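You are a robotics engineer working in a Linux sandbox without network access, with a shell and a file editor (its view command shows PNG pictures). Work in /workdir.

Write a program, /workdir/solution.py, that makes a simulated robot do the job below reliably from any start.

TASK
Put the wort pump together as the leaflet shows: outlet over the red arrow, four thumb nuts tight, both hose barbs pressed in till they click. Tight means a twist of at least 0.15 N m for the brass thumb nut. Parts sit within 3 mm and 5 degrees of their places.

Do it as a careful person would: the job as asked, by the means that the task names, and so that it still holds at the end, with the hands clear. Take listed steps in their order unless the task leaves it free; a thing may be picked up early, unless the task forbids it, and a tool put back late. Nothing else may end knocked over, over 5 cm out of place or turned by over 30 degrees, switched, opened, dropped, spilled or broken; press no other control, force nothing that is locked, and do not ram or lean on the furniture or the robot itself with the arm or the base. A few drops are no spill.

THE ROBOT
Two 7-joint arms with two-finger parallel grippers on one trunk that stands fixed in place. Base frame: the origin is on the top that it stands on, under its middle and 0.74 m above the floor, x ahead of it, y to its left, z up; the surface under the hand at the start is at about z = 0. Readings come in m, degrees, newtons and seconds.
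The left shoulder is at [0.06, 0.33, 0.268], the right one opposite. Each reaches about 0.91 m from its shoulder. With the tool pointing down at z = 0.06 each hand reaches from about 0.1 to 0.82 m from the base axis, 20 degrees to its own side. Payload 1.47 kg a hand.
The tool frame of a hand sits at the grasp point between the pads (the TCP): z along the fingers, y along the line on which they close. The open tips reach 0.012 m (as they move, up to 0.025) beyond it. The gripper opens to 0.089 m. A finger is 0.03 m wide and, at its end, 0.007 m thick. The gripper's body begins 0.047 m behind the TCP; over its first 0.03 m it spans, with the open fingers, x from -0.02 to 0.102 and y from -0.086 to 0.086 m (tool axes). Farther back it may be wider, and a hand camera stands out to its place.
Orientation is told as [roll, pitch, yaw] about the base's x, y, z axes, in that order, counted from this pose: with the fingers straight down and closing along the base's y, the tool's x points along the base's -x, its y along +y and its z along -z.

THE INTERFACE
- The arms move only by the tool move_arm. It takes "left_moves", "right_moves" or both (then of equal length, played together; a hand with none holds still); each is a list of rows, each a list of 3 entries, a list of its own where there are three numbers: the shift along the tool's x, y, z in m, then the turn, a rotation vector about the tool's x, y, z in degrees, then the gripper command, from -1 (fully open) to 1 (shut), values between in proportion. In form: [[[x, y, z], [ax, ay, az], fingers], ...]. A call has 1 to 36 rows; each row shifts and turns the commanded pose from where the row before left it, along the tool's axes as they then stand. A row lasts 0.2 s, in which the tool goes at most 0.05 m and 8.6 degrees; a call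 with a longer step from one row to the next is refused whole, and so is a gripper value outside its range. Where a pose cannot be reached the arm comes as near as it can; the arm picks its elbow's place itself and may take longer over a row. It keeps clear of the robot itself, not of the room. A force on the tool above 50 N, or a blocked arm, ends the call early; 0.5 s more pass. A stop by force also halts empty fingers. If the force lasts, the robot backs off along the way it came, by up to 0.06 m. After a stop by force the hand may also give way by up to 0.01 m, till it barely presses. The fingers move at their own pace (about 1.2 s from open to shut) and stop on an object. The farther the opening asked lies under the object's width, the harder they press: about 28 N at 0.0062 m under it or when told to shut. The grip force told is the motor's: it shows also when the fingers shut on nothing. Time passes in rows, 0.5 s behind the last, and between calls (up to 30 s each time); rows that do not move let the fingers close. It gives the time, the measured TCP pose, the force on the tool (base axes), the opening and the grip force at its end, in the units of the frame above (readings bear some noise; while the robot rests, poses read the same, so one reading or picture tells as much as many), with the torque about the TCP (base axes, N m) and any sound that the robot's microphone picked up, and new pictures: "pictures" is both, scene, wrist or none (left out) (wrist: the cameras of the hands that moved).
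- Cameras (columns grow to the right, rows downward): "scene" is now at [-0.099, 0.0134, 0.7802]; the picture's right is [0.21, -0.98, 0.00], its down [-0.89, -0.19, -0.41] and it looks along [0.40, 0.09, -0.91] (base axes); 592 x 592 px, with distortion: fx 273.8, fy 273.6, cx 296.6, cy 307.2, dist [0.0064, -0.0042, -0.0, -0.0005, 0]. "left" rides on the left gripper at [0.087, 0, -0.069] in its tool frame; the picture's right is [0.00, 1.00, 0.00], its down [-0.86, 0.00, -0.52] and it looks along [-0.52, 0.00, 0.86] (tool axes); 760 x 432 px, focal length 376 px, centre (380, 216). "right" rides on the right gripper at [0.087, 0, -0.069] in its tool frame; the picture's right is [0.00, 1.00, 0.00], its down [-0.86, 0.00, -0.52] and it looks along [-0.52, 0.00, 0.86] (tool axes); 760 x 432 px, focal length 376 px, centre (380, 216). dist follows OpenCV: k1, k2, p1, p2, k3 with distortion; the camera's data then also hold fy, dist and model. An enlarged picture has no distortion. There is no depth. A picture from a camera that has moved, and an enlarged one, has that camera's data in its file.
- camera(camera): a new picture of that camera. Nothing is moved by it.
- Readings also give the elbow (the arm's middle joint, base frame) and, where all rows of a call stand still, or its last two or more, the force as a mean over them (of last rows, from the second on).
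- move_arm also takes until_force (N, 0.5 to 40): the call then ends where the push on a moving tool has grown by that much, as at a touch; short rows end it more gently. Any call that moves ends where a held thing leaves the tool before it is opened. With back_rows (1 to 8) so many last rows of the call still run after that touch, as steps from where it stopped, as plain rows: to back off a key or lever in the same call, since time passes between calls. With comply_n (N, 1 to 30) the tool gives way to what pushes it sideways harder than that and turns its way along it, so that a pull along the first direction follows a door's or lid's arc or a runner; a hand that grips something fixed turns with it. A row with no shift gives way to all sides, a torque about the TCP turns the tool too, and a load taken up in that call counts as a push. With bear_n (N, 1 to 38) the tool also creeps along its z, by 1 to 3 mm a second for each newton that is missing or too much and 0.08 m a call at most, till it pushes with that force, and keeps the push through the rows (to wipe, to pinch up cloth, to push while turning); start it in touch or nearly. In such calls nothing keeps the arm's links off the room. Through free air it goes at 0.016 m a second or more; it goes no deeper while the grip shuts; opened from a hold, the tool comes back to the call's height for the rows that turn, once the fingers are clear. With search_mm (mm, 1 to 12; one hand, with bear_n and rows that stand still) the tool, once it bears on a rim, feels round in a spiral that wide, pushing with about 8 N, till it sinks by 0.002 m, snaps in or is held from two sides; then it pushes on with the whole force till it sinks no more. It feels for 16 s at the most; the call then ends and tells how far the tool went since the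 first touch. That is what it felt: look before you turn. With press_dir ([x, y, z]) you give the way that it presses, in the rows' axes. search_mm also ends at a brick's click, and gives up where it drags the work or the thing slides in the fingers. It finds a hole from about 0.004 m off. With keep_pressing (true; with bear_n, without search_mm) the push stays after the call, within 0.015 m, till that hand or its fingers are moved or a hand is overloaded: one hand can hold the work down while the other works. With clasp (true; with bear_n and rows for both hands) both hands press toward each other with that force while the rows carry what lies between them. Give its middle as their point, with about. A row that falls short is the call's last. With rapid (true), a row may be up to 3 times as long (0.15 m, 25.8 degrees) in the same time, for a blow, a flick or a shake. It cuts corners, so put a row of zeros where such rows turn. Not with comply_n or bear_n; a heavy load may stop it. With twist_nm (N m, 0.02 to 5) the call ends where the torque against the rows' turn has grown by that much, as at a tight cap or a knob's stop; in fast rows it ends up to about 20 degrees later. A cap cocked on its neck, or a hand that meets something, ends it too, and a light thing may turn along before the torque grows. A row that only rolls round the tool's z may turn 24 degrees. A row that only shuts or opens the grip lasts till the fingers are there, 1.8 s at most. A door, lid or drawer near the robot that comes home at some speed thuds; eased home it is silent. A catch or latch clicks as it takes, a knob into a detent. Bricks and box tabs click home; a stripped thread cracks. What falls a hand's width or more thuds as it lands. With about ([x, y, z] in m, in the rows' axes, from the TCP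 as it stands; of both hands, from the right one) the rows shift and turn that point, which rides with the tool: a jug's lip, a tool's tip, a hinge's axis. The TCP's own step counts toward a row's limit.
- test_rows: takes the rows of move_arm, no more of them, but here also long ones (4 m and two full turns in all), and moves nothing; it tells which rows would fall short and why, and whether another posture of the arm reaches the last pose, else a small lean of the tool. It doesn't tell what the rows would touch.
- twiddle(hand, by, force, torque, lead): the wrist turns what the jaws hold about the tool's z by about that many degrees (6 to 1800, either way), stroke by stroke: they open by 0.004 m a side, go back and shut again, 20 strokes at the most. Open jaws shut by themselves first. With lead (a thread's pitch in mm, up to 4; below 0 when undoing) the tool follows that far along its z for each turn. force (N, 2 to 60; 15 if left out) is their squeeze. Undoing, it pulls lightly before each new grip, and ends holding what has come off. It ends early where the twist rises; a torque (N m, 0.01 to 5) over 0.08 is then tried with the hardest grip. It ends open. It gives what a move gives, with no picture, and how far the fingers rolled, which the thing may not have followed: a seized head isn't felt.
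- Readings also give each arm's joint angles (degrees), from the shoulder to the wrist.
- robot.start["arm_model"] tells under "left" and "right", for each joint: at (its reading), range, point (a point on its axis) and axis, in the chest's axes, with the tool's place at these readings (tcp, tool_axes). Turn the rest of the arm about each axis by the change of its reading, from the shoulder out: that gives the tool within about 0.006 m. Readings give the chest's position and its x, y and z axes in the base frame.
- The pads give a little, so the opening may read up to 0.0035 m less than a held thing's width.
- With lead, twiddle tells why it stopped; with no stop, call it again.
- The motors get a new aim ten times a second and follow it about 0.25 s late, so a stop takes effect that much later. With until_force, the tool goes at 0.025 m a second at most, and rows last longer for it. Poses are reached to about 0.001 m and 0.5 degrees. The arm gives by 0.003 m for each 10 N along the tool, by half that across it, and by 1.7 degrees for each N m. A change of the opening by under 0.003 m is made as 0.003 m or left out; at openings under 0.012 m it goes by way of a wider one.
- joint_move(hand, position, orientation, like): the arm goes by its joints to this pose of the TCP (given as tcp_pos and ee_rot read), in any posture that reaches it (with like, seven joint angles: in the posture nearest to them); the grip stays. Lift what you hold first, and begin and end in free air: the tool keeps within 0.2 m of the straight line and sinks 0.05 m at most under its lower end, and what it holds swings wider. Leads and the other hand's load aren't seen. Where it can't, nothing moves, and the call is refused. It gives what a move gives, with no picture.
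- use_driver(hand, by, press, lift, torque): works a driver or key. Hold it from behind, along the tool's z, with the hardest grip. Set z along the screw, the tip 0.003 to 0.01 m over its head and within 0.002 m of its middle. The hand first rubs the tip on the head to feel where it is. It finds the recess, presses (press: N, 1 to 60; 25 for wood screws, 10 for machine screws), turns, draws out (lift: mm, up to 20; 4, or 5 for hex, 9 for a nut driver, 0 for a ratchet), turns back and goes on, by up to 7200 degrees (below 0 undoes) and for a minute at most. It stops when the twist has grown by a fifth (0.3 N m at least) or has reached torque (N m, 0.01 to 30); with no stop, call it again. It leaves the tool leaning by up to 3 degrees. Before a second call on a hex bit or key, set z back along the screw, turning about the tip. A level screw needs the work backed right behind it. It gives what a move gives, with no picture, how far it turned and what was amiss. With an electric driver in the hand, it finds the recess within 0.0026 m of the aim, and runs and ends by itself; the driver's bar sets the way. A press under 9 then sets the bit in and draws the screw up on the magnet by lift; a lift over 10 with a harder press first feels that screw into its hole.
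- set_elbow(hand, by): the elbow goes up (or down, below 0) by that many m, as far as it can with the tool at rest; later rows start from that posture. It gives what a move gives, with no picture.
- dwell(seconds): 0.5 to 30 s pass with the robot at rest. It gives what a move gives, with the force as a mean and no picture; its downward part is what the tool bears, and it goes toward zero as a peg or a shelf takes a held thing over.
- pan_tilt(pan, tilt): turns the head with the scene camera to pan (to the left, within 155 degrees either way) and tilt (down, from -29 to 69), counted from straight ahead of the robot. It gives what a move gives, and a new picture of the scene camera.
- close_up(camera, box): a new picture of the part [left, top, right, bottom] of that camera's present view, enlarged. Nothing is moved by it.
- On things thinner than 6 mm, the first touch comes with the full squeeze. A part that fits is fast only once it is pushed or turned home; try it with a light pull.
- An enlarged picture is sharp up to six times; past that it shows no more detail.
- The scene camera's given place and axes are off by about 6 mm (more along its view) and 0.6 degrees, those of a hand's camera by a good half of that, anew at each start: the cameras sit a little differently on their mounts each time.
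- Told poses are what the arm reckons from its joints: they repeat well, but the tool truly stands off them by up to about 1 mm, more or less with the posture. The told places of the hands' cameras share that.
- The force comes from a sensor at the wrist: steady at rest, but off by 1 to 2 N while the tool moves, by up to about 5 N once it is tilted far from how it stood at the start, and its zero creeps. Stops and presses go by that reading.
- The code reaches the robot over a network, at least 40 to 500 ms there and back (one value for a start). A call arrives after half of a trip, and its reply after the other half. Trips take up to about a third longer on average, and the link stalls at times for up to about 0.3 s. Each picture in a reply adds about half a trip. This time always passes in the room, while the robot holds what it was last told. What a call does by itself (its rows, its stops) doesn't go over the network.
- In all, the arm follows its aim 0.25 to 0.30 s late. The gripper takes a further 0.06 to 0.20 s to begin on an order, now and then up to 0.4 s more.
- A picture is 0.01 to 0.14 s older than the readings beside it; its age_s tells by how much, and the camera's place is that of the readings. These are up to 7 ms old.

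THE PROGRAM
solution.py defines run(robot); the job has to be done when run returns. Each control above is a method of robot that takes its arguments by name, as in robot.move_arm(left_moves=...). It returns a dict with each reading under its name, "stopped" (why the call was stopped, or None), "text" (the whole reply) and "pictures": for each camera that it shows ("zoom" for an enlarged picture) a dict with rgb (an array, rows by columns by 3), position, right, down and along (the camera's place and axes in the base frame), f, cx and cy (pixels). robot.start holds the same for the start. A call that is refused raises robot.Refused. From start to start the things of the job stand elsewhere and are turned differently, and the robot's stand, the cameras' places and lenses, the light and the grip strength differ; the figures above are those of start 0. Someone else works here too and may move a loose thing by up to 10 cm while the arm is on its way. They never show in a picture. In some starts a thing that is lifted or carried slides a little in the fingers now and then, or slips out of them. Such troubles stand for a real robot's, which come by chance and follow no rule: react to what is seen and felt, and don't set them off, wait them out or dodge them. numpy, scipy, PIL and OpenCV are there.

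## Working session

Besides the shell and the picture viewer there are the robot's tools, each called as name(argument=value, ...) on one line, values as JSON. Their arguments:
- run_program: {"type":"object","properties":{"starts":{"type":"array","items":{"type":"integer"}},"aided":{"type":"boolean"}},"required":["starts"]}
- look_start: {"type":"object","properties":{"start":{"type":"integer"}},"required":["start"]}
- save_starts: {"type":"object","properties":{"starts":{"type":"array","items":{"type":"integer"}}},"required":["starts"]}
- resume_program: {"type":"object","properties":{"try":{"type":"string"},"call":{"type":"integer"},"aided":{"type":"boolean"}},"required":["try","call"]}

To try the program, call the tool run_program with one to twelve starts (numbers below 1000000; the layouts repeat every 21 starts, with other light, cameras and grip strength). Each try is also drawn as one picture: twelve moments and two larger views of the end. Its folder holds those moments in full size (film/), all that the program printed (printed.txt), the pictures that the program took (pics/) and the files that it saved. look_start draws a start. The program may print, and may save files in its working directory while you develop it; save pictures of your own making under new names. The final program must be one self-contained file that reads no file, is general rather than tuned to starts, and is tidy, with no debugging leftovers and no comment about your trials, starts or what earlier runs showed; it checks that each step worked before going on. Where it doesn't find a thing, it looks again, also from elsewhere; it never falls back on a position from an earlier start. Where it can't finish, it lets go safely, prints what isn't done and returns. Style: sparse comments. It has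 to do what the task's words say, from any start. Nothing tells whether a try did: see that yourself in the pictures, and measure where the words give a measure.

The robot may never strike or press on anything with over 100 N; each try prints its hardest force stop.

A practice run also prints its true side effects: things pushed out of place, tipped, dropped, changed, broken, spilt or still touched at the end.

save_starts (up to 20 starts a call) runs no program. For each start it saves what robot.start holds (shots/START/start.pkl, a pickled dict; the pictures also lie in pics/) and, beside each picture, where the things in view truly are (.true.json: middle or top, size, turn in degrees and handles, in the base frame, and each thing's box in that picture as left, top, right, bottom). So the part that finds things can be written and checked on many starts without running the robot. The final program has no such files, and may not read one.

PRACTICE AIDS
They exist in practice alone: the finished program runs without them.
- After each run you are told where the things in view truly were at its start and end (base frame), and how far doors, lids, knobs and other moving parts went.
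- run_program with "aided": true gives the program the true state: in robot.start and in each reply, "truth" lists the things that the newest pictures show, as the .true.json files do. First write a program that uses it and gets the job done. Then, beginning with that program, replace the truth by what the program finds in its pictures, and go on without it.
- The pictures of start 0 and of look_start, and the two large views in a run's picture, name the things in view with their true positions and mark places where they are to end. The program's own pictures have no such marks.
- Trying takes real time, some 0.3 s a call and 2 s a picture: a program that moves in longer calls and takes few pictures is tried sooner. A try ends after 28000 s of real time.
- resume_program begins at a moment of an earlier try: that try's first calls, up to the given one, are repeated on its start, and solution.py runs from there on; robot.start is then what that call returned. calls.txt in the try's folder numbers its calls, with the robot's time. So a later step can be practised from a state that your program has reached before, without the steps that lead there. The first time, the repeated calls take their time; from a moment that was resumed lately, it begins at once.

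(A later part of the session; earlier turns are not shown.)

```bash
cd /workdir && cat src/40_vision.py src/45_detect.py
```

```text
# ---------------------------------------------------------------- pictures

BENCH_GREEN = np.array([-0.21, -0.22], np.float32)


class View:
    """A picture with its camera, and the things that are known to stand in its way."""

    def __init__(self, picture, mount=np.eye(4), blockers=()):
        self.blockers = list(blockers)
        self.rgb = np.ascontiguousarray(picture["rgb"][..., :3])
        u, _, vt = np.linalg.svd(np.stack([picture[k] for k in ("right", "down", "along")], 1))
        self.T = frame(u @ vt, picture["position"]) @ mount
        self.eye = self.T[:3, 3]
        self.f = float(picture["f"])
        self.centre = np.array([picture["cx"], picture["cy"]], float) - 0.5
        self.size = np.array(self.rgb.shape[1::-1])
        self.smooth = cv2.GaussianBlur(np.log(self.rgb.astype(np.float32) + 25), (0, 0), 0.9)
        self.grain = float(np.median(np.linalg.norm(np.diff(self.smooth[::4], axis=1), axis=2)))
        self.fields = {}

    def behind(self, solids):
        """The same view with more things in the way."""
        view = copy.copy(self)
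        view.blockers = self.blockers + list(solids)
        return view

    def project(self, points):
        q = (np.asarray(points) - self.eye) @ self.T[:3, :3]
        return self.centre + self.f * q[..., :2] / np.maximum(q[..., 2:], 1e-3)

    def hit(self, pixels, z):
        """Where the rays through these pixels meet the level plane at height z."""
        q = (np.asarray(pixels, float) - self.centre) / self.f
        rays = np.concatenate([q, np.ones_like(q[..., :1])], -1) @ self.T[:3, :3].T
        return self.eye + rays * (z - self.eye[2]) / np.minimum(rays[..., 2:], -1e-3)

    def contains(self, pixels, border=3):
        return ((pixels >= border) & (pixels < self.size - 1 - border)).all(-1)

    def scale(self, point):
        """Pixels per metre at this point."""
        return self.f / max((point - self.eye) @ self.T[:3, 2], 0.02)

    def shows(self, points, border=3):
        return self.contains(self.project(points), border) & ~hidden(self.blockers, self.eye, points)

    def outline(self, shape, T):
        """A shape's edge points that show, their pixels and normals, and what share of its edges they are."""
        points, tangents = shape.edges(apply(inverse(T), self.eye))
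        shown = self.shows(apply(T, points))
        points, tangents = points[shown], tangents[shown]
        pixels = self.project(apply(T, points))
        along = unit(self.project(apply(T, points + 1e-4 * tangents)) - pixels)
        return points, pixels, along[:, ::-1] * (1, -1), float(shown.mean())

    def nearest_edges(self, pixels, normals, radius):
        """The likeliest edge along each normal, with a weight from 0 to 1."""
        t = np.arange(-radius - 1, radius + 1.01, 0.5)
        grid = (pixels[:, None] + t[:, None] * normals[:, None]).astype(np.float32)
        strip = cv2.remap(self.smooth, grid[..., 0], grid[..., 1], cv2.INTER_CUBIC, borderMode=cv2.BORDER_REPLICATE)
        slope = np.linalg.norm(strip[:, 2:] - strip[:, :-2], axis=2)
        before, middle, after, t = slope[:, :-2], slope[:, 1:-1], slope[:, 2:], t[2:-2]
        peaks = (middle >= before) & (middle >= after)
        best = np.arange(len(pixels)), np.argmax(peaks * np.sqrt(middle) * np.exp(-(t / radius) ** 2), 1)
        a, b, c = before[best], middle[best], after[best]
        offset = t[best[1]] + 0.25 * np.clip((a - c) / (a - 2 * b + c - 1e-9), -2, 2)
        weight = np.clip((b - 1.5 * self.grain - 0.008) / 0.05, 0, 1) * peaks[best] * self.contains(pixels)
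        return pixels + offset[:, None] * normals, weight

    def field(self, step):
        """Edge strength times the doubled edge angle, as complex numbers, at one pixel for each step."""
        if step not in self.fields:
            small = cv2.resize(self.smooth, None, fx=1 / step, fy=1 / step, interpolation=cv2.INTER_AREA)
            gradient = cv2.Sobel(small, -1, 1, 0, scale=1 / 8) + 1j * cv2.Sobel(small, -1, 0, 1, scale=1 / 8)
            doubled = (gradient ** 2).sum(2)
            doubled /= np.abs(doubled) + (0.035 + 1.5 * self.grain) ** 2
            self.fields[step] = doubled.astype(np.complex64)
        return self.fields[step]


def align(view, shape, T, reach, plane=UP):
    """Slide the shape by up to reach within a plane to where its edges match best: (match, frame)."""
    middle = apply(T, (0, 0, shape.height / 2))
    scale = view.scale(middle)
    step = int(np.clip(round(scale * max(shape.radius / 40, 0.0005)), 1, 8))
    _, pixels, normals, shown = view.outline(shape, T)
    if len(pixels) < 15 or shown < 0.25:
        return 0.0, T
    r = int(reach * scale / step) + 1
    field = np.pad(view.field(step), r + 1)
    cells = np.round((pixels + 0.5) / step - 0.5).astype(int) + 1
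    total = np.zeros((2 * r + 1, 2 * r + 1), np.complex64)
    for (u, v), n in zip(cells, ((normals @ (1, -1j)) ** 2).astype(np.complex64)):
        total += n * field[v:v + 2 * r + 1, u:u + 2 * r + 1]
    v, u = np.unravel_index(np.argmax(total.real), total.shape)
    ray = view.T[:3, :3] @ [*(view.project(middle) + step * np.array([u - r, v - r]) - view.centre) / view.f, 1]
    moved = view.eye + ray * ((middle - view.eye) @ plane) / (ray @ plane)
    return float(total.real[v, u] / len(cells) * np.sqrt(shown)), shifted(T, moved - middle)


def adjust(shape, views, place, spread, radii, start=0):
    """Parameters x, of the given spread, for which the frames place(x) lay the shape on the views' edges.

    Also gives the share of the shape's edges that were found."""
    spread = np.asarray(spread, float)
    free = np.flatnonzero(spread)
    x, share = np.zeros(len(spread)) + start, 0.0
    slack = max(1.1, 0.00033 * views[0].scale(place(x)[0][:3, 3]))
    for radius in np.maximum(radii, 1.8 * slack):
        matches = []
        for view, T in zip(views, place(x)):
            points, pixels, normals, _ = view.outline(shape, T)
            if len(points) < 12:
                return x, 0.0
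            matches.append((points, normals, *view.nearest_edges(pixels, normals, radius)))
        weight = np.concatenate([m[3] for m in matches])

        def misses(y):
            return np.concatenate([((view.project(apply(T, points)) - hits) * normals).sum(1)
                                   for view, T, (points, normals, hits, _) in zip(views, place(y), matches)])

        miss = misses(x)
        J = np.stack([(misses(x + 0.01 * spread * (np.arange(len(x)) == i)) - miss) * 100 for i in free], 1)
        step = np.zeros(len(free))
        for softness in (2, 1.4, 1, 1):
            w = weight / (1 + ((miss + J @ step) / (softness * max(0.6, radius / 4))) ** 2) / 4
            step = np.linalg.solve(J.T @ (w[:, None] * J) + np.eye(len(free)),
                                   -J.T @ (w * miss) - x[free] / spread[free])
        x[free] += step * spread[free]
        share = float(np.mean(weight * (np.abs(miss + J @ step) < slack)))
    return x, share


def nudged(T, x, axes=np.eye(3), pivot=(0, 0, 0)):
    """The frame shifted by x[:3] and turned by x[3:] degrees about its pivot, both along the given axes."""
    R = Rotation.from_rotvec(np.radians(axes @ x[3:6])).as_matrix()
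    about = apply(T, pivot)
    return frame(R @ T[:3, :3], about + R @ (T[:3, 3] - about) + axes @ x[:3])


def fit(view, shape, T, spread, axes=np.eye(3), reach=0.0015):
    """Refine a frame on one view: (share of edges found, frame)."""
    pivot = (0, 0, shape.height / 2)
    first = max(3.0, reach * view.scale(T[:3, 3]))
    radii = [first, first] + [max(2.5, first / k) for k in (1.6, 2.5, 4)] + [2]
    x, share = adjust(shape, [view], lambda y: [nudged(T, y, axes, pivot)], spread, radii)
    return share, nudged(T, x, axes, pivot)


def chroma(rgb):
    """Red and blue against green, as logarithms, with the camera's colour cast taken out by the bench's green."""
    logs = np.log(cv2.GaussianBlur(rgb.astype(np.float32), (0, 0), 1.0) + 6)
    colour = logs[..., ::2] - logs[..., 1:2]
    sample, bench = colour[::4, ::4].reshape(-1, 2), BENCH_GREEN
    for window in (0.15, 0.1, 0.07):
        near = sample[np.linalg.norm(sample - bench, axis=1) < window]
        if len(near) > 200:
            bench = np.median(near, 0)
    return colour - bench + BENCH_GREEN


def greenness(rgb):
    colour = chroma(rgb)
    return (colour.sum(2) < 0.6 * BENCH_GREEN.sum()) & (colour.max(2) < -0.06)


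def from_above(views, cell=0.005, extent=1.2):
    """Table points on a grid, and for each whether a view shows green there (1), something else (0) or nothing."""
    ticks = np.arange(-extent, extent, cell)
    grid = np.stack([*np.meshgrid(ticks, ticks, indexing="ij"), np.zeros((len(ticks),) * 2)], -1)
    green = np.full(grid.shape[:2], np.nan)
    for view in views:
        pixels = view.project(grid)
        inside = view.contains(pixels)
        u, v = np.round(pixels[inside]).astype(int).T
        green[inside] = np.fmax(green[inside], greenness(view.rgb)[v, u])
    return grid, green


def find_bench(view):
    """The bench's frame: origin in the middle of its edge at the wall, x toward the wall."""
    grid, green = from_above([view])
    mask = cv2.morphologyEx((green == 1).astype(np.uint8), cv2.MORPH_OPEN, np.ones((4, 4), np.uint8))
    _, labels, stats, centres = cv2.connectedComponentsWithStats(mask)
    main = 1 + np.argmax(stats[1:, 4])
    keep = [i for i in range(1, len(stats))
            if stats[i, 4] > 40 and np.linalg.norm(centres[i] - centres[main]) < 150]
    points = grid[np.isin(labels, keep)][::3]
    best = None
    for yaw in np.arange(-90, 90, 0.5):
        local = points @ yawed(yaw)
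        low, high = np.percentile(local[:, :2], (0.1, 99.9), axis=0)
        cost = np.maximum(high - low - BENCH, 0).sum() * 3 + (high - low).sum()
        if best is None or cost < best[0]:
            best = cost, frame(yawed(yaw), yawed(yaw) @ (high[0], (low[1] + high[1]) / 2, 0))
    return best[1]


def find_leaflet(view, bench):
    """The leaflet's frame: origin in the middle of its foot, z up along its face, x into it."""
    green = cv2.GaussianBlur(greenness(view.rgb).astype(np.float32), (0, 0), 0.8)
    half, lean = LEAFLET_WIDTH / 2, turn((0, 1, 0), LEAFLET_LEAN)
    along, up = np.linspace(-half, half, 40), np.linspace(0.01, 0.14, 10)
    rim = np.vstack([np.c_[0 * along, along, 0 * along], np.c_[0 * up, 0 * up + half, up],
                     np.c_[0 * up, 0 * up - half, up]])
    outward = np.repeat([(0, 0, -1), (0, 1, 0), (0, -1, 0)], (40, 10, 10), 0) * 0.007
    offsets = np.stack(np.meshgrid(np.arange(-0.36, -0.1, 0.005), np.arange(-0.4, 0.4, 0.005), [0.0]), -1)
    offsets = apply(bench, offsets.reshape(-1, 3))
    best = None
    for yaw in np.arange(-16, 17, 2):
        R = bench[:3, :3] @ yawed(yaw) @ lean
        score = 0
        for sign in (1, -1):
            pixels = view.project(offsets[:, None] + (rim + sign * outward) @ R.T).astype(np.float32)
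            score = score + sign * cv2.remap(green, pixels[..., 0], pixels[..., 1], cv2.INTER_LINEAR).sum(1)
        if best is None or score.max() > best[0]:
            best = score.max(), frame(R, offsets[np.argmax(score)])
    return best[1]


# ---------------------------------------------------------------- finding parts

ON_SIDE, UPSIDE_DOWN = turn((0, 1, 0), 90), turn((0, 1, 0), 180)
BOARD_TOP = 0.028

# kind: colour, least share of that colour, least edge match, height in the parts board, radius on which it lies
LOOKS = {
    "motor": ("blue", 0.1, 0.28, None, None),
    "board": ("wood", 0.5, 0.3, None, None),
    "housing": ("dark", 0.4, 0.35, None, None),
    "cover": ("white", 0.4, 0.42, None, None),
    "impeller": ("orange", 0.45, 0.35, None, None),
    "seal": ("red", 0.12, 0.45, 0.036, None),
    "red barb": ("red", 0.6, 0.2, None, 0.011),
    "blue barb": ("blue", 0.6, 0.2, None, 0.011),
    "nut": ("yellow", 0.25, 0.5, None, 0.0112),
    "washer": ("green", 0.35, 0.55, 0.036, None),
    "sleeve": ("white", 0.3, 0.5, None, 0.007),
    "shaft": ("white", 0.12, 0.25, 0.004, 0.004),
}


def colour_masks(view):
    """For each colour, masks of the pixels that have it, the strictest first."""
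    red, blue = np.moveaxis(chroma(view.rgb), 2, 0)
    green = greenness(view.rgb)
    light = view.smooth[..., 1] - np.median(view.smooth[..., 1][green] if green.any() else view.smooth[..., 1])
    plain = (np.abs(red) < 0.13) & (np.abs(blue) < 0.22) & ~green
    yellow = (red > -0.14) & (red + blue < -0.42) & (blue < -0.45)
    glare = (view.rgb[..., :2].min(2) > 215) & (blue < red - 0.02)
    depth = cv2.GaussianBlur(red + blue, (0, 0), 1.2)
    window = 2 * int(np.clip(0.008 * view.scale(view.hit(view.size / 2, 0)), 3, 60)) + 1
    usual = cv2.medianBlur(np.clip(128 + 128 * depth[::4, ::4], 0, 255).astype(np.uint8), window) / 128 - 1
    return {
        "blue": [(blue - red > 0.4) & (blue > 0.12)],
        "red": [(red > 0.45) & (red + blue > 0.25)],
        "orange": [(red > r) & (blue < b) & (red + blue < 0.15) for r, b in ((0.25, -0.42), (0.12, -0.22))],
        "yellow": [yellow, yellow | glare | (red > -0.05) & (red + blue < -0.25)],
        "wood": [(red > 0.06) & (red < 0.4) & (blue < -0.12) & (blue > -0.6)],
        "green": [green & (depth < cv2.resize(usual, tuple(view.size)) - 0.08)],
        "white": [plain & (light > -0.45), plain & (light > 0.1)],
        "dark": [~green & (np.abs(red) < 0.25) & (np.abs(blue) < 0.25) & (light < -0.3)],
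    }


def silhouette(view, solids):
    mask = np.zeros(view.rgb.shape[:2], np.uint8)
    for solid in solids:
        cv2.fillConvexPoly(mask, cv2.convexHull(np.round(view.project(solid.corners())).astype(np.int32)), 1)
    return mask > 0


def resting_poses(kind, on_board, fallen):
    """How a part may rest: (axes, height of its origin, range of yaws that look different)."""
    shape, (stowed, side) = SHAPES[kind], LOOKS[kind][3:]
    floor = BOARD_TOP if on_board else 0.0
    upright = (np.eye(3), floor, min(shape.symmetry, 180 if kind in ("motor", "board") else 360))
    lying = [(ON_SIDE, floor + side, 180 if kind in ("sleeve", "shaft") else 360)] if side else []
    if stowed:
        poses = [(np.eye(3), stowed, 0)] if on_board else []
        return poses + (lying or [upright]) if fallen else poses
    if on_board and not fallen:
        return []
    if "barb" in kind:
        return lying + [upright] * fallen
    if fallen and kind in ("nut", "impeller", "cover"):
        lying.append((UPSIDE_DOWN, floor + shape.height, shape.symmetry))
    return [upright] + lying * fallen


def yaw_spread(shape, T):
    """The spread of a fit in which a part stays on what it rests on."""
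    turns = shape.symmetry or abs(T[2, 2]) < 0.9
    return 0.003, 0.003, 0, 0, 0, 4.0 if turns else 0


def match_at(view, kind, mask, pixel, poses):
    """The part, in one of the poses, that best matches the edges and the mask near this pixel; or None."""
    shape, trials, best = SHAPES[kind], [], None
    least_share, least_match = LOOKS[kind][1:3]
    for R, z, yaws in poses:
        middle = R @ (0, 0, shape.height / 2)
        at = view.hit(pixel, z + (0.01 if kind == "motor" else middle[2])) * (1, 1, 0) + UP * (z + middle[2])
        for yaw in np.arange(0, max(yaws, 1), 6 if shape.radius > 0.03 else 12):
            T = frame(yawed(yaw) @ R, at - yawed(yaw) @ middle)
            trials.append(align(view, shape, T, 0.9 * max(shape.radius, shape.height / 2)))
    for match, T in sorted(trials, key=lambda trial: -trial[0])[:5]:
        if match < 0.5 * least_match:
            break
        part = Part(kind, fit(view, shape, T, yaw_spread(shape, T), reach=0.05 * shape.radius + 0.001)[1])
        match, shown = align(view, shape, part.T, 0)[0], view.outline(shape, part.T)[3]
        inside = silhouette(view, part.solids())
        around = grown(inside, 0.25 * shape.radius * view.scale(part.middle) + 2) & ~grown(inside, 1)
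        if match < least_match or not inside.any() or not around.any():
            continue
        share, spill = mask[inside].mean(), mask[around].mean()
        part.score = match * min(1.0, (share - spill) / (1.5 * least_share))
        if share > max(least_share * shown, 1.7 * spill) and (best is None or part.score > best.score):
            best = part
    return best


def on_bench(bench, point):
    x, y, _ = apply(inverse(bench), point)
    return -BENCH[0] - 0.01 < x < 0.01 and abs(y) < BENCH[1] / 2 + 0.01


def grown(mask, pixels):
    return cv2.dilate(mask.astype(np.uint8), np.ones((2 * int(pixels) + 1,) * 2, np.uint8)) > 0


def blobs_of(view, mask, radius):
    """The middles of the patches in a mask that could be a part of this radius."""
    mask = cv2.morphologyEx(mask.astype(np.uint8), cv2.MORPH_CLOSE, np.ones((3, 3), np.uint8))
    _, _, stats, centres = cv2.connectedComponentsWithStats(mask)
    return [centres[i] for i in 1 + np.argsort(-stats[1:, 4])[:60]
            if 0.15 < stats[i, 4] / (view.scale(view.hit(centres[i], 0.02)) * radius) ** 2 < 16]


def detect(view, kinds, bench, known=(), fallen=False):
    """The parts of these kinds that show in a view, the best matches first."""
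    masks, candidates, found = colour_masks(view), [], []
    board = next((p for p in known if p.kind == "board"), None)
    taken = silhouette(view, [s for p in known if p is not board for s in p.solids()])
    free = ~grown(taken, 0.003 * view.scale(view.hit(view.size / 2, 0)))
    view = view.behind(s for p in known for s in p.solids())
    for kind, mask in [(k, m & free) for k in kinds for m in masks[LOOKS[k][0]]]:
        for pixel in blobs_of(view, mask, SHAPES[kind].radius):
            spot = view.hit(pixel, 0.035)
            done = any(p.kind == kind and inside[tuple(pixel[::-1].astype(int))] for p, inside in candidates)
            if done or not on_bench(bench, spot) or not view.shows(spot[None])[0]:
                continue
            on_board = board is not None and board.solids()[0].distance(spot * (1, 1, 0)) < 0.001
            part = match_at(view, kind, mask, pixel, resting_poses(kind, on_board, fallen))
            if part:
                candidates.append((part, silhouette(view, part.solids())))
    for part, inside in sorted(candidates, key=lambda candidate: -candidate[0].score):
        if not any((inside & other).sum() > 0.5 * min(inside.sum(), other.sum()) for _, other in found):
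            found.append((part, inside))
    return [part for part, _ in found]
```

```bash
cd /workdir && cat src/50_rig.py src/60_world.py
```

```text
# ---------------------------------------------------------------- the robot

SWIVELS = (0, -35, 35)


class Setback(Exception):
    """A step did not work; it may be tried again."""


class Hand:
    def __init__(self, name, start):
        self.name = name
        self.arm = Arm(start["arm_model"][name], np.array(start["chest position"]))
        self.focal = start["pictures"][name]["f"]
        self.picture_size = np.array(start["pictures"][name]["rgb"].shape[1::-1])
        self.aim = None
        self.opening = FULL_OPEN
        self.mount = np.eye(4)
        self.calibrated = False
        self.load = None
        self.hold = None


class Rig:
    """Motion and cameras, with the obstacles that are known so far."""

    def __init__(self, robot):
        self.robot, self.state = robot, robot.start
        self.hands = [Hand(name, robot.start) for name in HANDS]
        for hand in self.hands:
            hand.aim = self.pose(hand)
        self.room, self.parts = [], []

    def call(self, control, **arguments):
        reply = getattr(self.robot, control)(**arguments)
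        if "left_tcp_pos" in reply:
            self.state = reply
        return reply

    def read(self, hand, what):
        return np.array(self.state[f"{hand.name}_{what}"], float)

    def pose(self, hand):
        R = Rotation.from_euler("xyz", self.read(hand, "ee_rot"), degrees=True).as_matrix()
        return frame(R @ FINGERS_DOWN, self.read(hand, "tcp_pos"))

    def joints(self, hand):
        return self.read(hand, "joint angles")

    def width(self, hand):
        return float(self.read(hand, "width"))

    def other(self, hand):
        return self.hands[hand is self.hands[0]]

    def solids(self, exact=None):
        """All obstacles, with a margin around the loose parts except the one named exact."""
        near = [s for part in self.parts for s in part.solids(0.002 * (part.seat is None and part is not exact))]
        return self.room + CAMERA_MAST + near

    def balls(self, hand):
        """The hand as it is now, with what it holds."""
        balls = hand_balls(max(self.width(hand), hand.opening))
        if hand.load:
            shape = hand.load.shape
            middle = apply(hand.hold.T, (0, 0, shape.height / 2))
            balls = np.vstack([balls, [*middle, np.hypot(1.6 * shape.radius, shape.height / 2)]])
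        return balls

    def body(self, hand, q=None):
        return arm_balls(hand.arm, self.joints(hand)[None] if q is None else q, self.balls(hand))

    # ---- moves

    def line(self, hand, goal=None, opening=None, step=0.035, **options):
        """Move the tool straight to the goal frame."""
        goal = hand.aim if goal is None else goal
        hand.opening = hand.opening if opening is None else opening
        grip = float(np.interp(hand.opening, (0, 0.0079, 0.022, 0.0446, 0.067, FULL_OPEN), (1, 0.8, 0.5, 0, -0.5, -1)))
        shift = goal[:3, 3] - hand.aim[:3, 3]
        spin = Rotation.from_matrix(goal[:3, :3] @ hand.aim[:3, :3].T).as_rotvec()
        count = int(np.clip(np.ceil(max(np.linalg.norm(shift) / step, np.degrees(np.linalg.norm(spin)) / 7)), 1, 36))
        rows = []
        for i in range(count):
            R = Rotation.from_rotvec(spin * i / count).as_matrix() @ hand.aim[:3, :3]
            rows.append([(R.T @ shift / count).tolist(), np.degrees(R.T @ spin / count).tolist(), grip])
        if options.pop("test", False):
            return "fall short" not in self.call("test_rows", **{hand.name + "_moves": rows})["text"]
        reply = self.call("move_arm", **{hand.name + "_moves": rows}, **options)
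        now = self.pose(hand)
        lost = np.linalg.norm(now[:3, 3] - goal[:3, 3]) > 0.0025 or angle_between(now, goal) > 1.2
        hand.aim = now if reply["stopped"] or lost or "bear_n" in options else goal
        return reply

    def grip(self, hand, opening):
        return self.line(hand, opening=min(opening, FULL_OPEN))

    def gaps(self, hand):
        """A function that gives the least gap around the whole arm for each posture."""
        balls, solids = self.balls(hand), self.solids() + [CLUTTER]
        other = self.body(self.other(hand))
        return lambda q: np.minimum(*arm_gaps(hand.arm, q, balls, solids, other))

    def swing(self, hand, q, splits=2):
        start = self.joints(hand)
        T = hand.arm.forward(q)[2][0]
        angles = Rotation.from_matrix(T[:3, :3] @ FINGERS_DOWN).as_euler("xyz", degrees=True)
        try:
            reply = self.call("joint_move", hand=hand.name, position=T[:3, 3].tolist(),
                              orientation=angles.tolist(), like=q.tolist())
        except self.robot.Refused as why:
            if not splits:
                raise Setback(f"the {hand.name} arm refused a move: {why}")
            self.swing(hand, (start + q) / 2, splits - 1)
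            return self.swing(hand, q, splits - 1)
        hand.aim = self.pose(hand) if reply["stopped"] else T
        if reply["stopped"]:
            raise Setback(f"the {hand.name} arm stopped: {reply['stopped']}")

    def travel(self, hand, q, then=()):
        """Go to a posture by way of free air, with the other arm out of the way of it and of those after it."""
        self.make_way(hand, [*np.linspace(self.joints(hand), q, 6)[1:], *then])
        self.follow(hand, q)

    def follow(self, hand, q):
        if np.abs(q - self.joints(hand)).max() < 1:
            return
        route = find_route(hand.arm, self.joints(hand), q, self.gaps(hand))
        if route is None:
            raise Setback(f"no free way for the {hand.name} arm")
        for stop in route:
            start = self.joints(hand)
            for posture in np.linspace(start, stop, int(np.abs((stop - start)[:6]).max() // 70) + 2)[1:]:
                self.swing(hand, posture)

    def rests(self, hand):
        """Folded postures high above the bench, turned to various sides, that keep clear of the room."""
        q = np.array([(hand.arm.sense * turned, -45, 0, 115, 0, 110, 0) for turned in range(-120, 121, 15)], float)
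        q[:, 6] = np.clip(self.joints(hand)[6], -120, 120)
        centres, radii = self.body(hand, q)
        return q[gap_to_solids(centres[:, 6:], radii[6:], self.room + CAMERA_MAST) > 0.035]

    def park(self, hand):
        rests = self.rests(hand)
        self.follow(hand, rests[np.argmin(np.abs(rests[:, 0]))])

    def make_way(self, hand, postures):
        """Turn the idle arm away, if it is too near to these postures of the working one."""
        idle = self.other(hand)
        centres, radii = self.body(hand, np.array(postures))
        options = np.vstack([self.joints(idle), self.rests(idle)])
        bodies, other_radii = self.body(idle, options)
        gaps = np.array([gap_between(centres, radii, b[None, 5:], other_radii[5:]).min() for b in bodies])
        if gaps[0] > min(0.09, gaps.max() - 0.005):
            return
        present = gap_between(bodies, other_radii, *self.body(hand))
        merit = np.minimum(gaps, 0.12) - 1e-4 * np.abs(options[:, 0]) - (present < 0.02)
        self.follow(idle, options[1 + np.argmax(merit[1:])])

    def reach(self, hand, tools, balls, rise=0.0, back=0.0, exact=None):
        """For each tool frame, the merit of the best way to it, and the postures at that way's start and end.

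        The way comes along the tool for the length back, and then straight down by rise."""
        tools, arm = np.asarray(tools), hand.arm
        merits, ways = np.full(len(tools), -np.inf), np.zeros((len(tools), 2, 7))
        solids = self.solids(exact) + [TABLE]
        above = frame(p=UP * rise) @ tools
        behind = above @ frame(p=(0, 0, -back))
        free = np.linalg.norm(tools[:, :2, 3] - arm.base[:2], axis=1) < 1.0
        for stage in (tools, above, (above + behind) / 2):
            free &= gap_to_solids(placed_balls(stage, balls), balls[:, 3], solids) > 0
        index, upper = arm.postures(behind[free], SWIVELS) if free.any() else ([], None)
        if not len(index):
            return merits, ways
        index = np.flatnonzero(free)[index]
        lower, reached = arm.solve(tools[index], upper)
        centres, radii = self.body(self.other(hand))
        column = centres[:, :5], radii[:5] + (0, 0, 0, 0.02, 0.04)
        links, fingers = np.min([arm_gaps(arm, q, balls, solids, column) for q in (upper, lower)], 0)
        slack = np.minimum(np.minimum(upper, lower) - arm.low, arm.high - np.maximum(upper, lower)).min(1)
        merit = (10 * np.minimum(links, 0.04) + 30 * np.minimum(fingers, 0.008) + 0.012 * np.minimum(slack, 20)
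                 - 0.002 * np.abs(upper[:, 2]) - 0.0006 * np.abs(upper - self.joints(hand)).max(1))
        for k in np.flatnonzero(reached & (links > 0.006) & (fingers > -0.0003) & (slack > 4) & (lower[:, 3] > 22)):
            if merit[k] > merits[index[k]]:
                merits[index[k]], ways[index[k]] = merit[k], (upper[k], lower[k])
        return merits, ways

    # ---- cameras

    def blockers(self, hand=None):
        """What may stand between the bench and a hand's camera, or the head's."""
        things = self.room + CAMERA_MAST[:-1]
        for each in self.hands:
            centres, radii = self.body(each)
            count = 6 if each is hand else len(radii)
            things.append(Balls(centres[0, :count], radii[:count]))
        if hand:
            things += finger_solids(self.pose(hand), self.width(hand))
        return things

    def viewpoints(self, hand, target, distance, leans):
        """Ways to aim a hand's camera at a point, with nothing in between: merits, postures, tool frames."""
        tools = np.array([frame(R, target - R @ (CAMERA_AT + distance * CAMERA_LOOK))
                          for lean in leans for R in (tool_axes(yaw, lean) for yaw in range(0, 360, 15))])
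        merits, ways = self.reach(hand, tools, self.balls(hand) + (0, 0, 0, 0.012))
        blockers = self.room + CAMERA_MAST[:-1]
        good = [k for k in np.flatnonzero(np.isfinite(merits))
                if not hidden(blockers, apply(tools[k], CAMERA_AT), target[None])[0]]
        return merits[good], ways[good, 0], tools[good]

    def look(self, hand, at=None, span=None):
        """A picture from a hand's camera, enlarged to show about span metres around a point if one is given."""
        if at is None:
            picture = self.call("camera", camera=hand.name)["pictures"][hand.name]
            return View(picture, hand.mount, self.blockers(hand))
        size, across = hand.picture_size, np.array([0, 1.0, 0])
        camera = frame(np.c_[across, np.cross(CAMERA_LOOK, across), CAMERA_LOOK], CAMERA_AT)
        x, y, z = apply(inverse(self.pose(hand) @ camera @ hand.mount), at)
        z = max(z, 0.03)
        half = size / 2 / np.clip(size[1] * z / hand.focal / span, 1, 6)
        middle = np.clip(size / 2 + hand.focal * np.array([x, y]) / z, half, size - half)
        crop = [int(round(v)) for v in (*(middle - half), *(middle + half))]
        return View(self.call("close_up", camera=hand.name, box=crop)["pictures"]["zoom"], hand.mount,
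                    self.blockers(hand))

    def look_from_head(self, whole, at, span):
        half = min(whole.size[0] / 2, span / 2 * whole.scale(at))
        middle = np.clip(whole.project(at), half, whole.size - half)
        crop = [int(round(v)) for v in (*(middle - half), *(middle + half))]
        return View(self.call("close_up", camera="scene", box=crop)["pictures"]["zoom"], blockers=self.blockers())

    def map_room(self, view):
        self.bench = find_bench(view)
        self.leaflet = find_leaflet(view, self.bench)
        depth, half = BENCH[0], BENCH[1] / 2
        wall = box((0, -3, -1), (1, 3, 2), 0.018)
        beside = [box((-depth, s * (half + 0.35) - 0.3, -1), (0, s * (half + 0.35) + 0.3, 0.24)) for s in (1, -1)]
        sheet = box((0, -LEAFLET_WIDTH / 2, -0.01), (0.1, LEAFLET_WIDTH / 2, LEAFLET_SLANT), 0.009)
        self.room = [s.at(self.bench) for s in [wall] + beside] + [sheet.at(self.leaflet)]


# ---------------------------------------------------------------- what lies where

COUNTS = {"housing": 1, "shaft": 1, "washer": 2, "impeller": 1, "seal": 1, "sleeve": 4, "cover": 1, "nut": 4,
          "red barb": 1, "blue barb": 1}
LABEL = np.array([(x, y, 0.008) for x in np.linspace(0.048, 0.07, 8) for y in np.linspace(-0.02, 0.02, 12)])


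def level(T, z=0.0):
    return frame(yawed(heading(T[:3, 0])), (T[0, 3], T[1, 3], z))


class World(Rig):
    """Keeps track of the parts."""

    def __init__(self, robot):
        super().__init__(robot)
        self.motor = self.board = None
        self.arrow_seen = False
        self.mishaps, self.hint = False, None

    @property
    def fitted(self):
        return [part for part in self.parts if part.seat is not None and part is not self.motor]

    def loose(self, kind):
        return sorted((p for p in self.parts if p.kind == kind and p.seat is None), key=lambda p: -p.score)

    def move_motor(self, T):
        for part in [self.motor] + self.fitted:
            part.T = T @ part.seat

    def note(self, view, hand=None):
        """Take in the loose parts that a view shows, and forget those that it shows to be gone."""
        known = [p for p in [self.motor, self.board] + self.fitted if p]
        kinds = [k for k, n in COUNTS.items() if sum(p.kind == k for p in self.fitted) < n]
        seen = detect(view, kinds, self.bench, known, self.mishaps)
        view = view.behind(s for p in known for s in p.solids(0.003))
        for part in seen:
            part.score *= 1.3 if hand else 1
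        for old in [p for p in self.parts if p not in known]:
            twin = min(seen, key=lambda p: np.linalg.norm(p.middle - old.middle), default=None)
            same = twin and twin.kind == old.kind
            near = max(0.018, 0.7 * max(2 * old.shape.radius, old.shape.height)) if same else 0.014
            if twin and np.linalg.norm(twin.middle - old.middle) < near:
                if twin.score > (0.6 if hand else 1) * old.score:
                    old.kind, old.shape, old.T, old.score = twin.kind, twin.shape, twin.T, twin.score
                seen.remove(twin)
            elif (hand and view.contains(view.project(old.middle), 40) and view.outline(old.shape, old.T)[3] > 0.9
                  and align(view, old.shape, old.T, 0.012)[0] < LOOKS[old.kind][2]):
                self.parts.remove(old)
        self.parts += seen
        for kind, count in COUNTS.items():
            ranked = self.loose(kind)
            wanted = count - sum(p.kind == kind for p in self.fitted)
            self.parts = [p for p in self.parts if p not in ranked[wanted:] or p.score > 0.7 * ranked[0].score]
        self.unseen &= ~view.shows(self.spots, 25)

    def find_large(self, whole, kind):
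        pixels = [p for mask in colour_masks(whole)[LOOKS[kind][0]] for p in blobs_of(whole, mask, 0.05)]
        for spot in [s for s in whole.hit(np.reshape(pixels, (-1, 2)), 0.03) if on_bench(self.bench, s)][:3]:
            found = detect(self.look_from_head(whole, spot, 0.42), [kind], self.bench)
            if found:
                return found[0]
        return None

    def survey(self):
        """Fold the arms away and look over the bench with the head's camera."""
        self.map_room(View(self.robot.start["pictures"]["scene"]))
        self.room.append(box((-1, -1, 0), (1, 1, 0.15)))
        for hand in self.hands:
            self.park(hand)
        head = self.robot.start["pictures"]["scene"]["position"]
        pan = heading(apply(self.bench, (-0.45, 0, 0)) - head)
        for swivel in (0, 15, -15):
            whole = View(self.call("pan_tilt", pan=pan + swivel, tilt=60)["pictures"]["scene"])
            self.map_room(whole)
            self.motor = self.motor or self.find_large(whole, "motor")
            self.board = self.board or self.find_large(whole, "board")
            if self.motor and self.board:
                break
        else:
            raise Setback("the motor or the parts board is not to be seen")
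        self.motor.seat = np.eye(4)
        self.parts += [self.motor, self.board]
        grid = np.mgrid[-BENCH[0] + 0.02:-0.02:0.025, -BENCH[1] / 2 + 0.02:BENCH[1] / 2:0.025, 0.012:1]
        spots = apply(self.bench, grid.reshape(3, -1).T)
        room = gap_to_solids(spots[:, None], np.zeros(1), self.solids())
        self.spots = spots[(room > 0.005) & np.all([np.linalg.norm(spots - h.arm.base, axis=1) > 0.07
                                                    for h in self.hands], 0)]
        self.unseen = np.ones(len(self.spots), bool)
        for x in (-0.22, -0.62):
            for y in (0.36, 0, -0.36):
                self.note(self.look_from_head(whole, apply(self.bench, (x, y, 0)), 0.5))

    def calibrate(self, hand):
        """Find how the hand's camera sits on its mount, from views of the motor from several sides."""
        target = apply(self.motor.T, (0, 0, 0.075))
        merits, postures, tools = self.viewpoints(hand, target, 0.25, (0, 30))
        if len(tools) < 4:
            raise Setback(f"the {hand.name} camera cannot look at the motor")
        chosen = [int(np.argmax(merits))]
        while len(chosen) < 4:
            apart = np.array([[angle_between(T, tools[k]) for k in chosen] for T in tools]).min(1)
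            chosen.append(int(np.argmax(apart + 120 * merits)))
        views, guesses, stack = [], [], Stack(self.fitted)
        hand.mount = np.eye(4)
        for k in sorted(chosen, key=lambda k: postures[k, 6]):
            self.travel(hand, postures[k])
            views.append(self.look(hand, target, 0.21))
            guesses.append(self.match_pump(views[-1], 0.03))
        base = level(np.mean(guesses, 0))

        def motor(x):
            return nudged(base, x[6:])

        def place(x):
            return [v.T @ inverse(nudged(np.eye(4), x[:6])) @ inverse(v.T) @ motor(x) for v in views]

        spread = np.array([0.004] * 3 + [0.4] * 3 + [0.01, 0.01, 0.0004, 0.05, 0.05, 2])
        corners = box((-0.05, -0.05, 0.01), (0.05, 0.05, 0.11)).corners()
        start = least_squares(lambda x: np.r_[np.concatenate(
            [(apply(T, corners) - apply(G, corners)).ravel() / 0.001 for T, G in zip(place(x * spread), guesses)]), x],
            np.zeros(12)).x * spread
        x, share = adjust(stack, views, place, spread, (4, 3, 2.5, 2, 2), start=start)
        if share < 0.35:
            raise Setback(f"the {hand.name} camera's views of the motor do not agree")
        hand.mount, hand.calibrated = nudged(np.eye(4), x[:6]), True
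        self.move_motor(motor(x))
        if not self.arrow_seen:
            self.find_arrow(views, place(x))

    def find_arrow(self, views, frames):
        """Turn the motor's frame so that its x points to the red label."""
        red = np.zeros(2)
        for view, T in zip(views, frames):
            mask = colour_masks(view)["red"][0]
            for side in (0, 1):
                pixels = view.project(apply(T, LABEL @ yawed(180 * side)))
                u, v = np.round(pixels[view.contains(pixels)]).astype(int).T
                red[side] += mask[v, u].sum()
        if red.max() > 15 + 4 * red.min():
            self.arrow_seen = True
            self.move_motor(self.motor.T @ frame(yawed(180 * np.argmax(red))))

    def match_pump(self, view, reach):
        """The motor's frame as this view shows it."""
        stack = Stack(self.fitted)
        start = level(self.motor.T)
        match, T = align(view, stack, start, reach)
        share, T = fit(view, stack, T, (0.003, 0.003, 0.002, 0.25, 0.25, 1.5), reach=0.002)
        if share < 0.3 or match < 0.2:
            raise Setback("the pump is not where it was")
        return T

    def search(self, kind, hint=None):
        """Look with the hands' cameras where no camera has seen yet, and then everywhere."""
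        for _ in range(2):
            while self.unseen.any() and not self.loose(kind):
                spots = self.spots[self.unseen]
                crowd = (np.linalg.norm(spots[:, None] - spots, axis=2) < 0.08).sum(1)
                away = np.linalg.norm(spots - (self.motor.T[:3, 3] if hint is None else hint), axis=1)
                target = spots[np.argmax((hint is None) * 0.01 * crowd - away)]
                self.inspect(target, spots)
                self.unseen &= np.linalg.norm(self.spots - target, axis=1) > 0.04
            if self.loose(kind):
                return
            self.unseen[:], self.mishaps = True, True
        raise Setback(f"no {kind} is to be seen")

    def inspect(self, target, spots):
        """Look at a point from where most of the spots near it show."""
        near = spots[np.linalg.norm(spots - target, axis=1) < 0.13]
        blockers = self.room + CAMERA_MAST[:-1] + [s for p in (self.motor, self.board) for s in p.solids(0.005)]
        for hand in self.hands:
            centres, radii = self.body(hand)
            blockers.append(Balls(centres[0, :5], radii[:5]))
        options = []
        for hand in self.hands:
            for merit, q, tool in zip(*self.viewpoints(hand, target, 0.3, (0, 15, 30, 50))):
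                shown = ~hidden(blockers, apply(tool, CAMERA_AT), np.vstack([target, near]))
                if shown[0]:
                    options.append((shown.mean() + 0.3 * merit + 0.1 * hand.calibrated, hand, q))
        if options:
            _, hand, q = max(options, key=lambda option: option[0])
            self.travel(hand, q)
            self.note(self.look(hand), hand)
```

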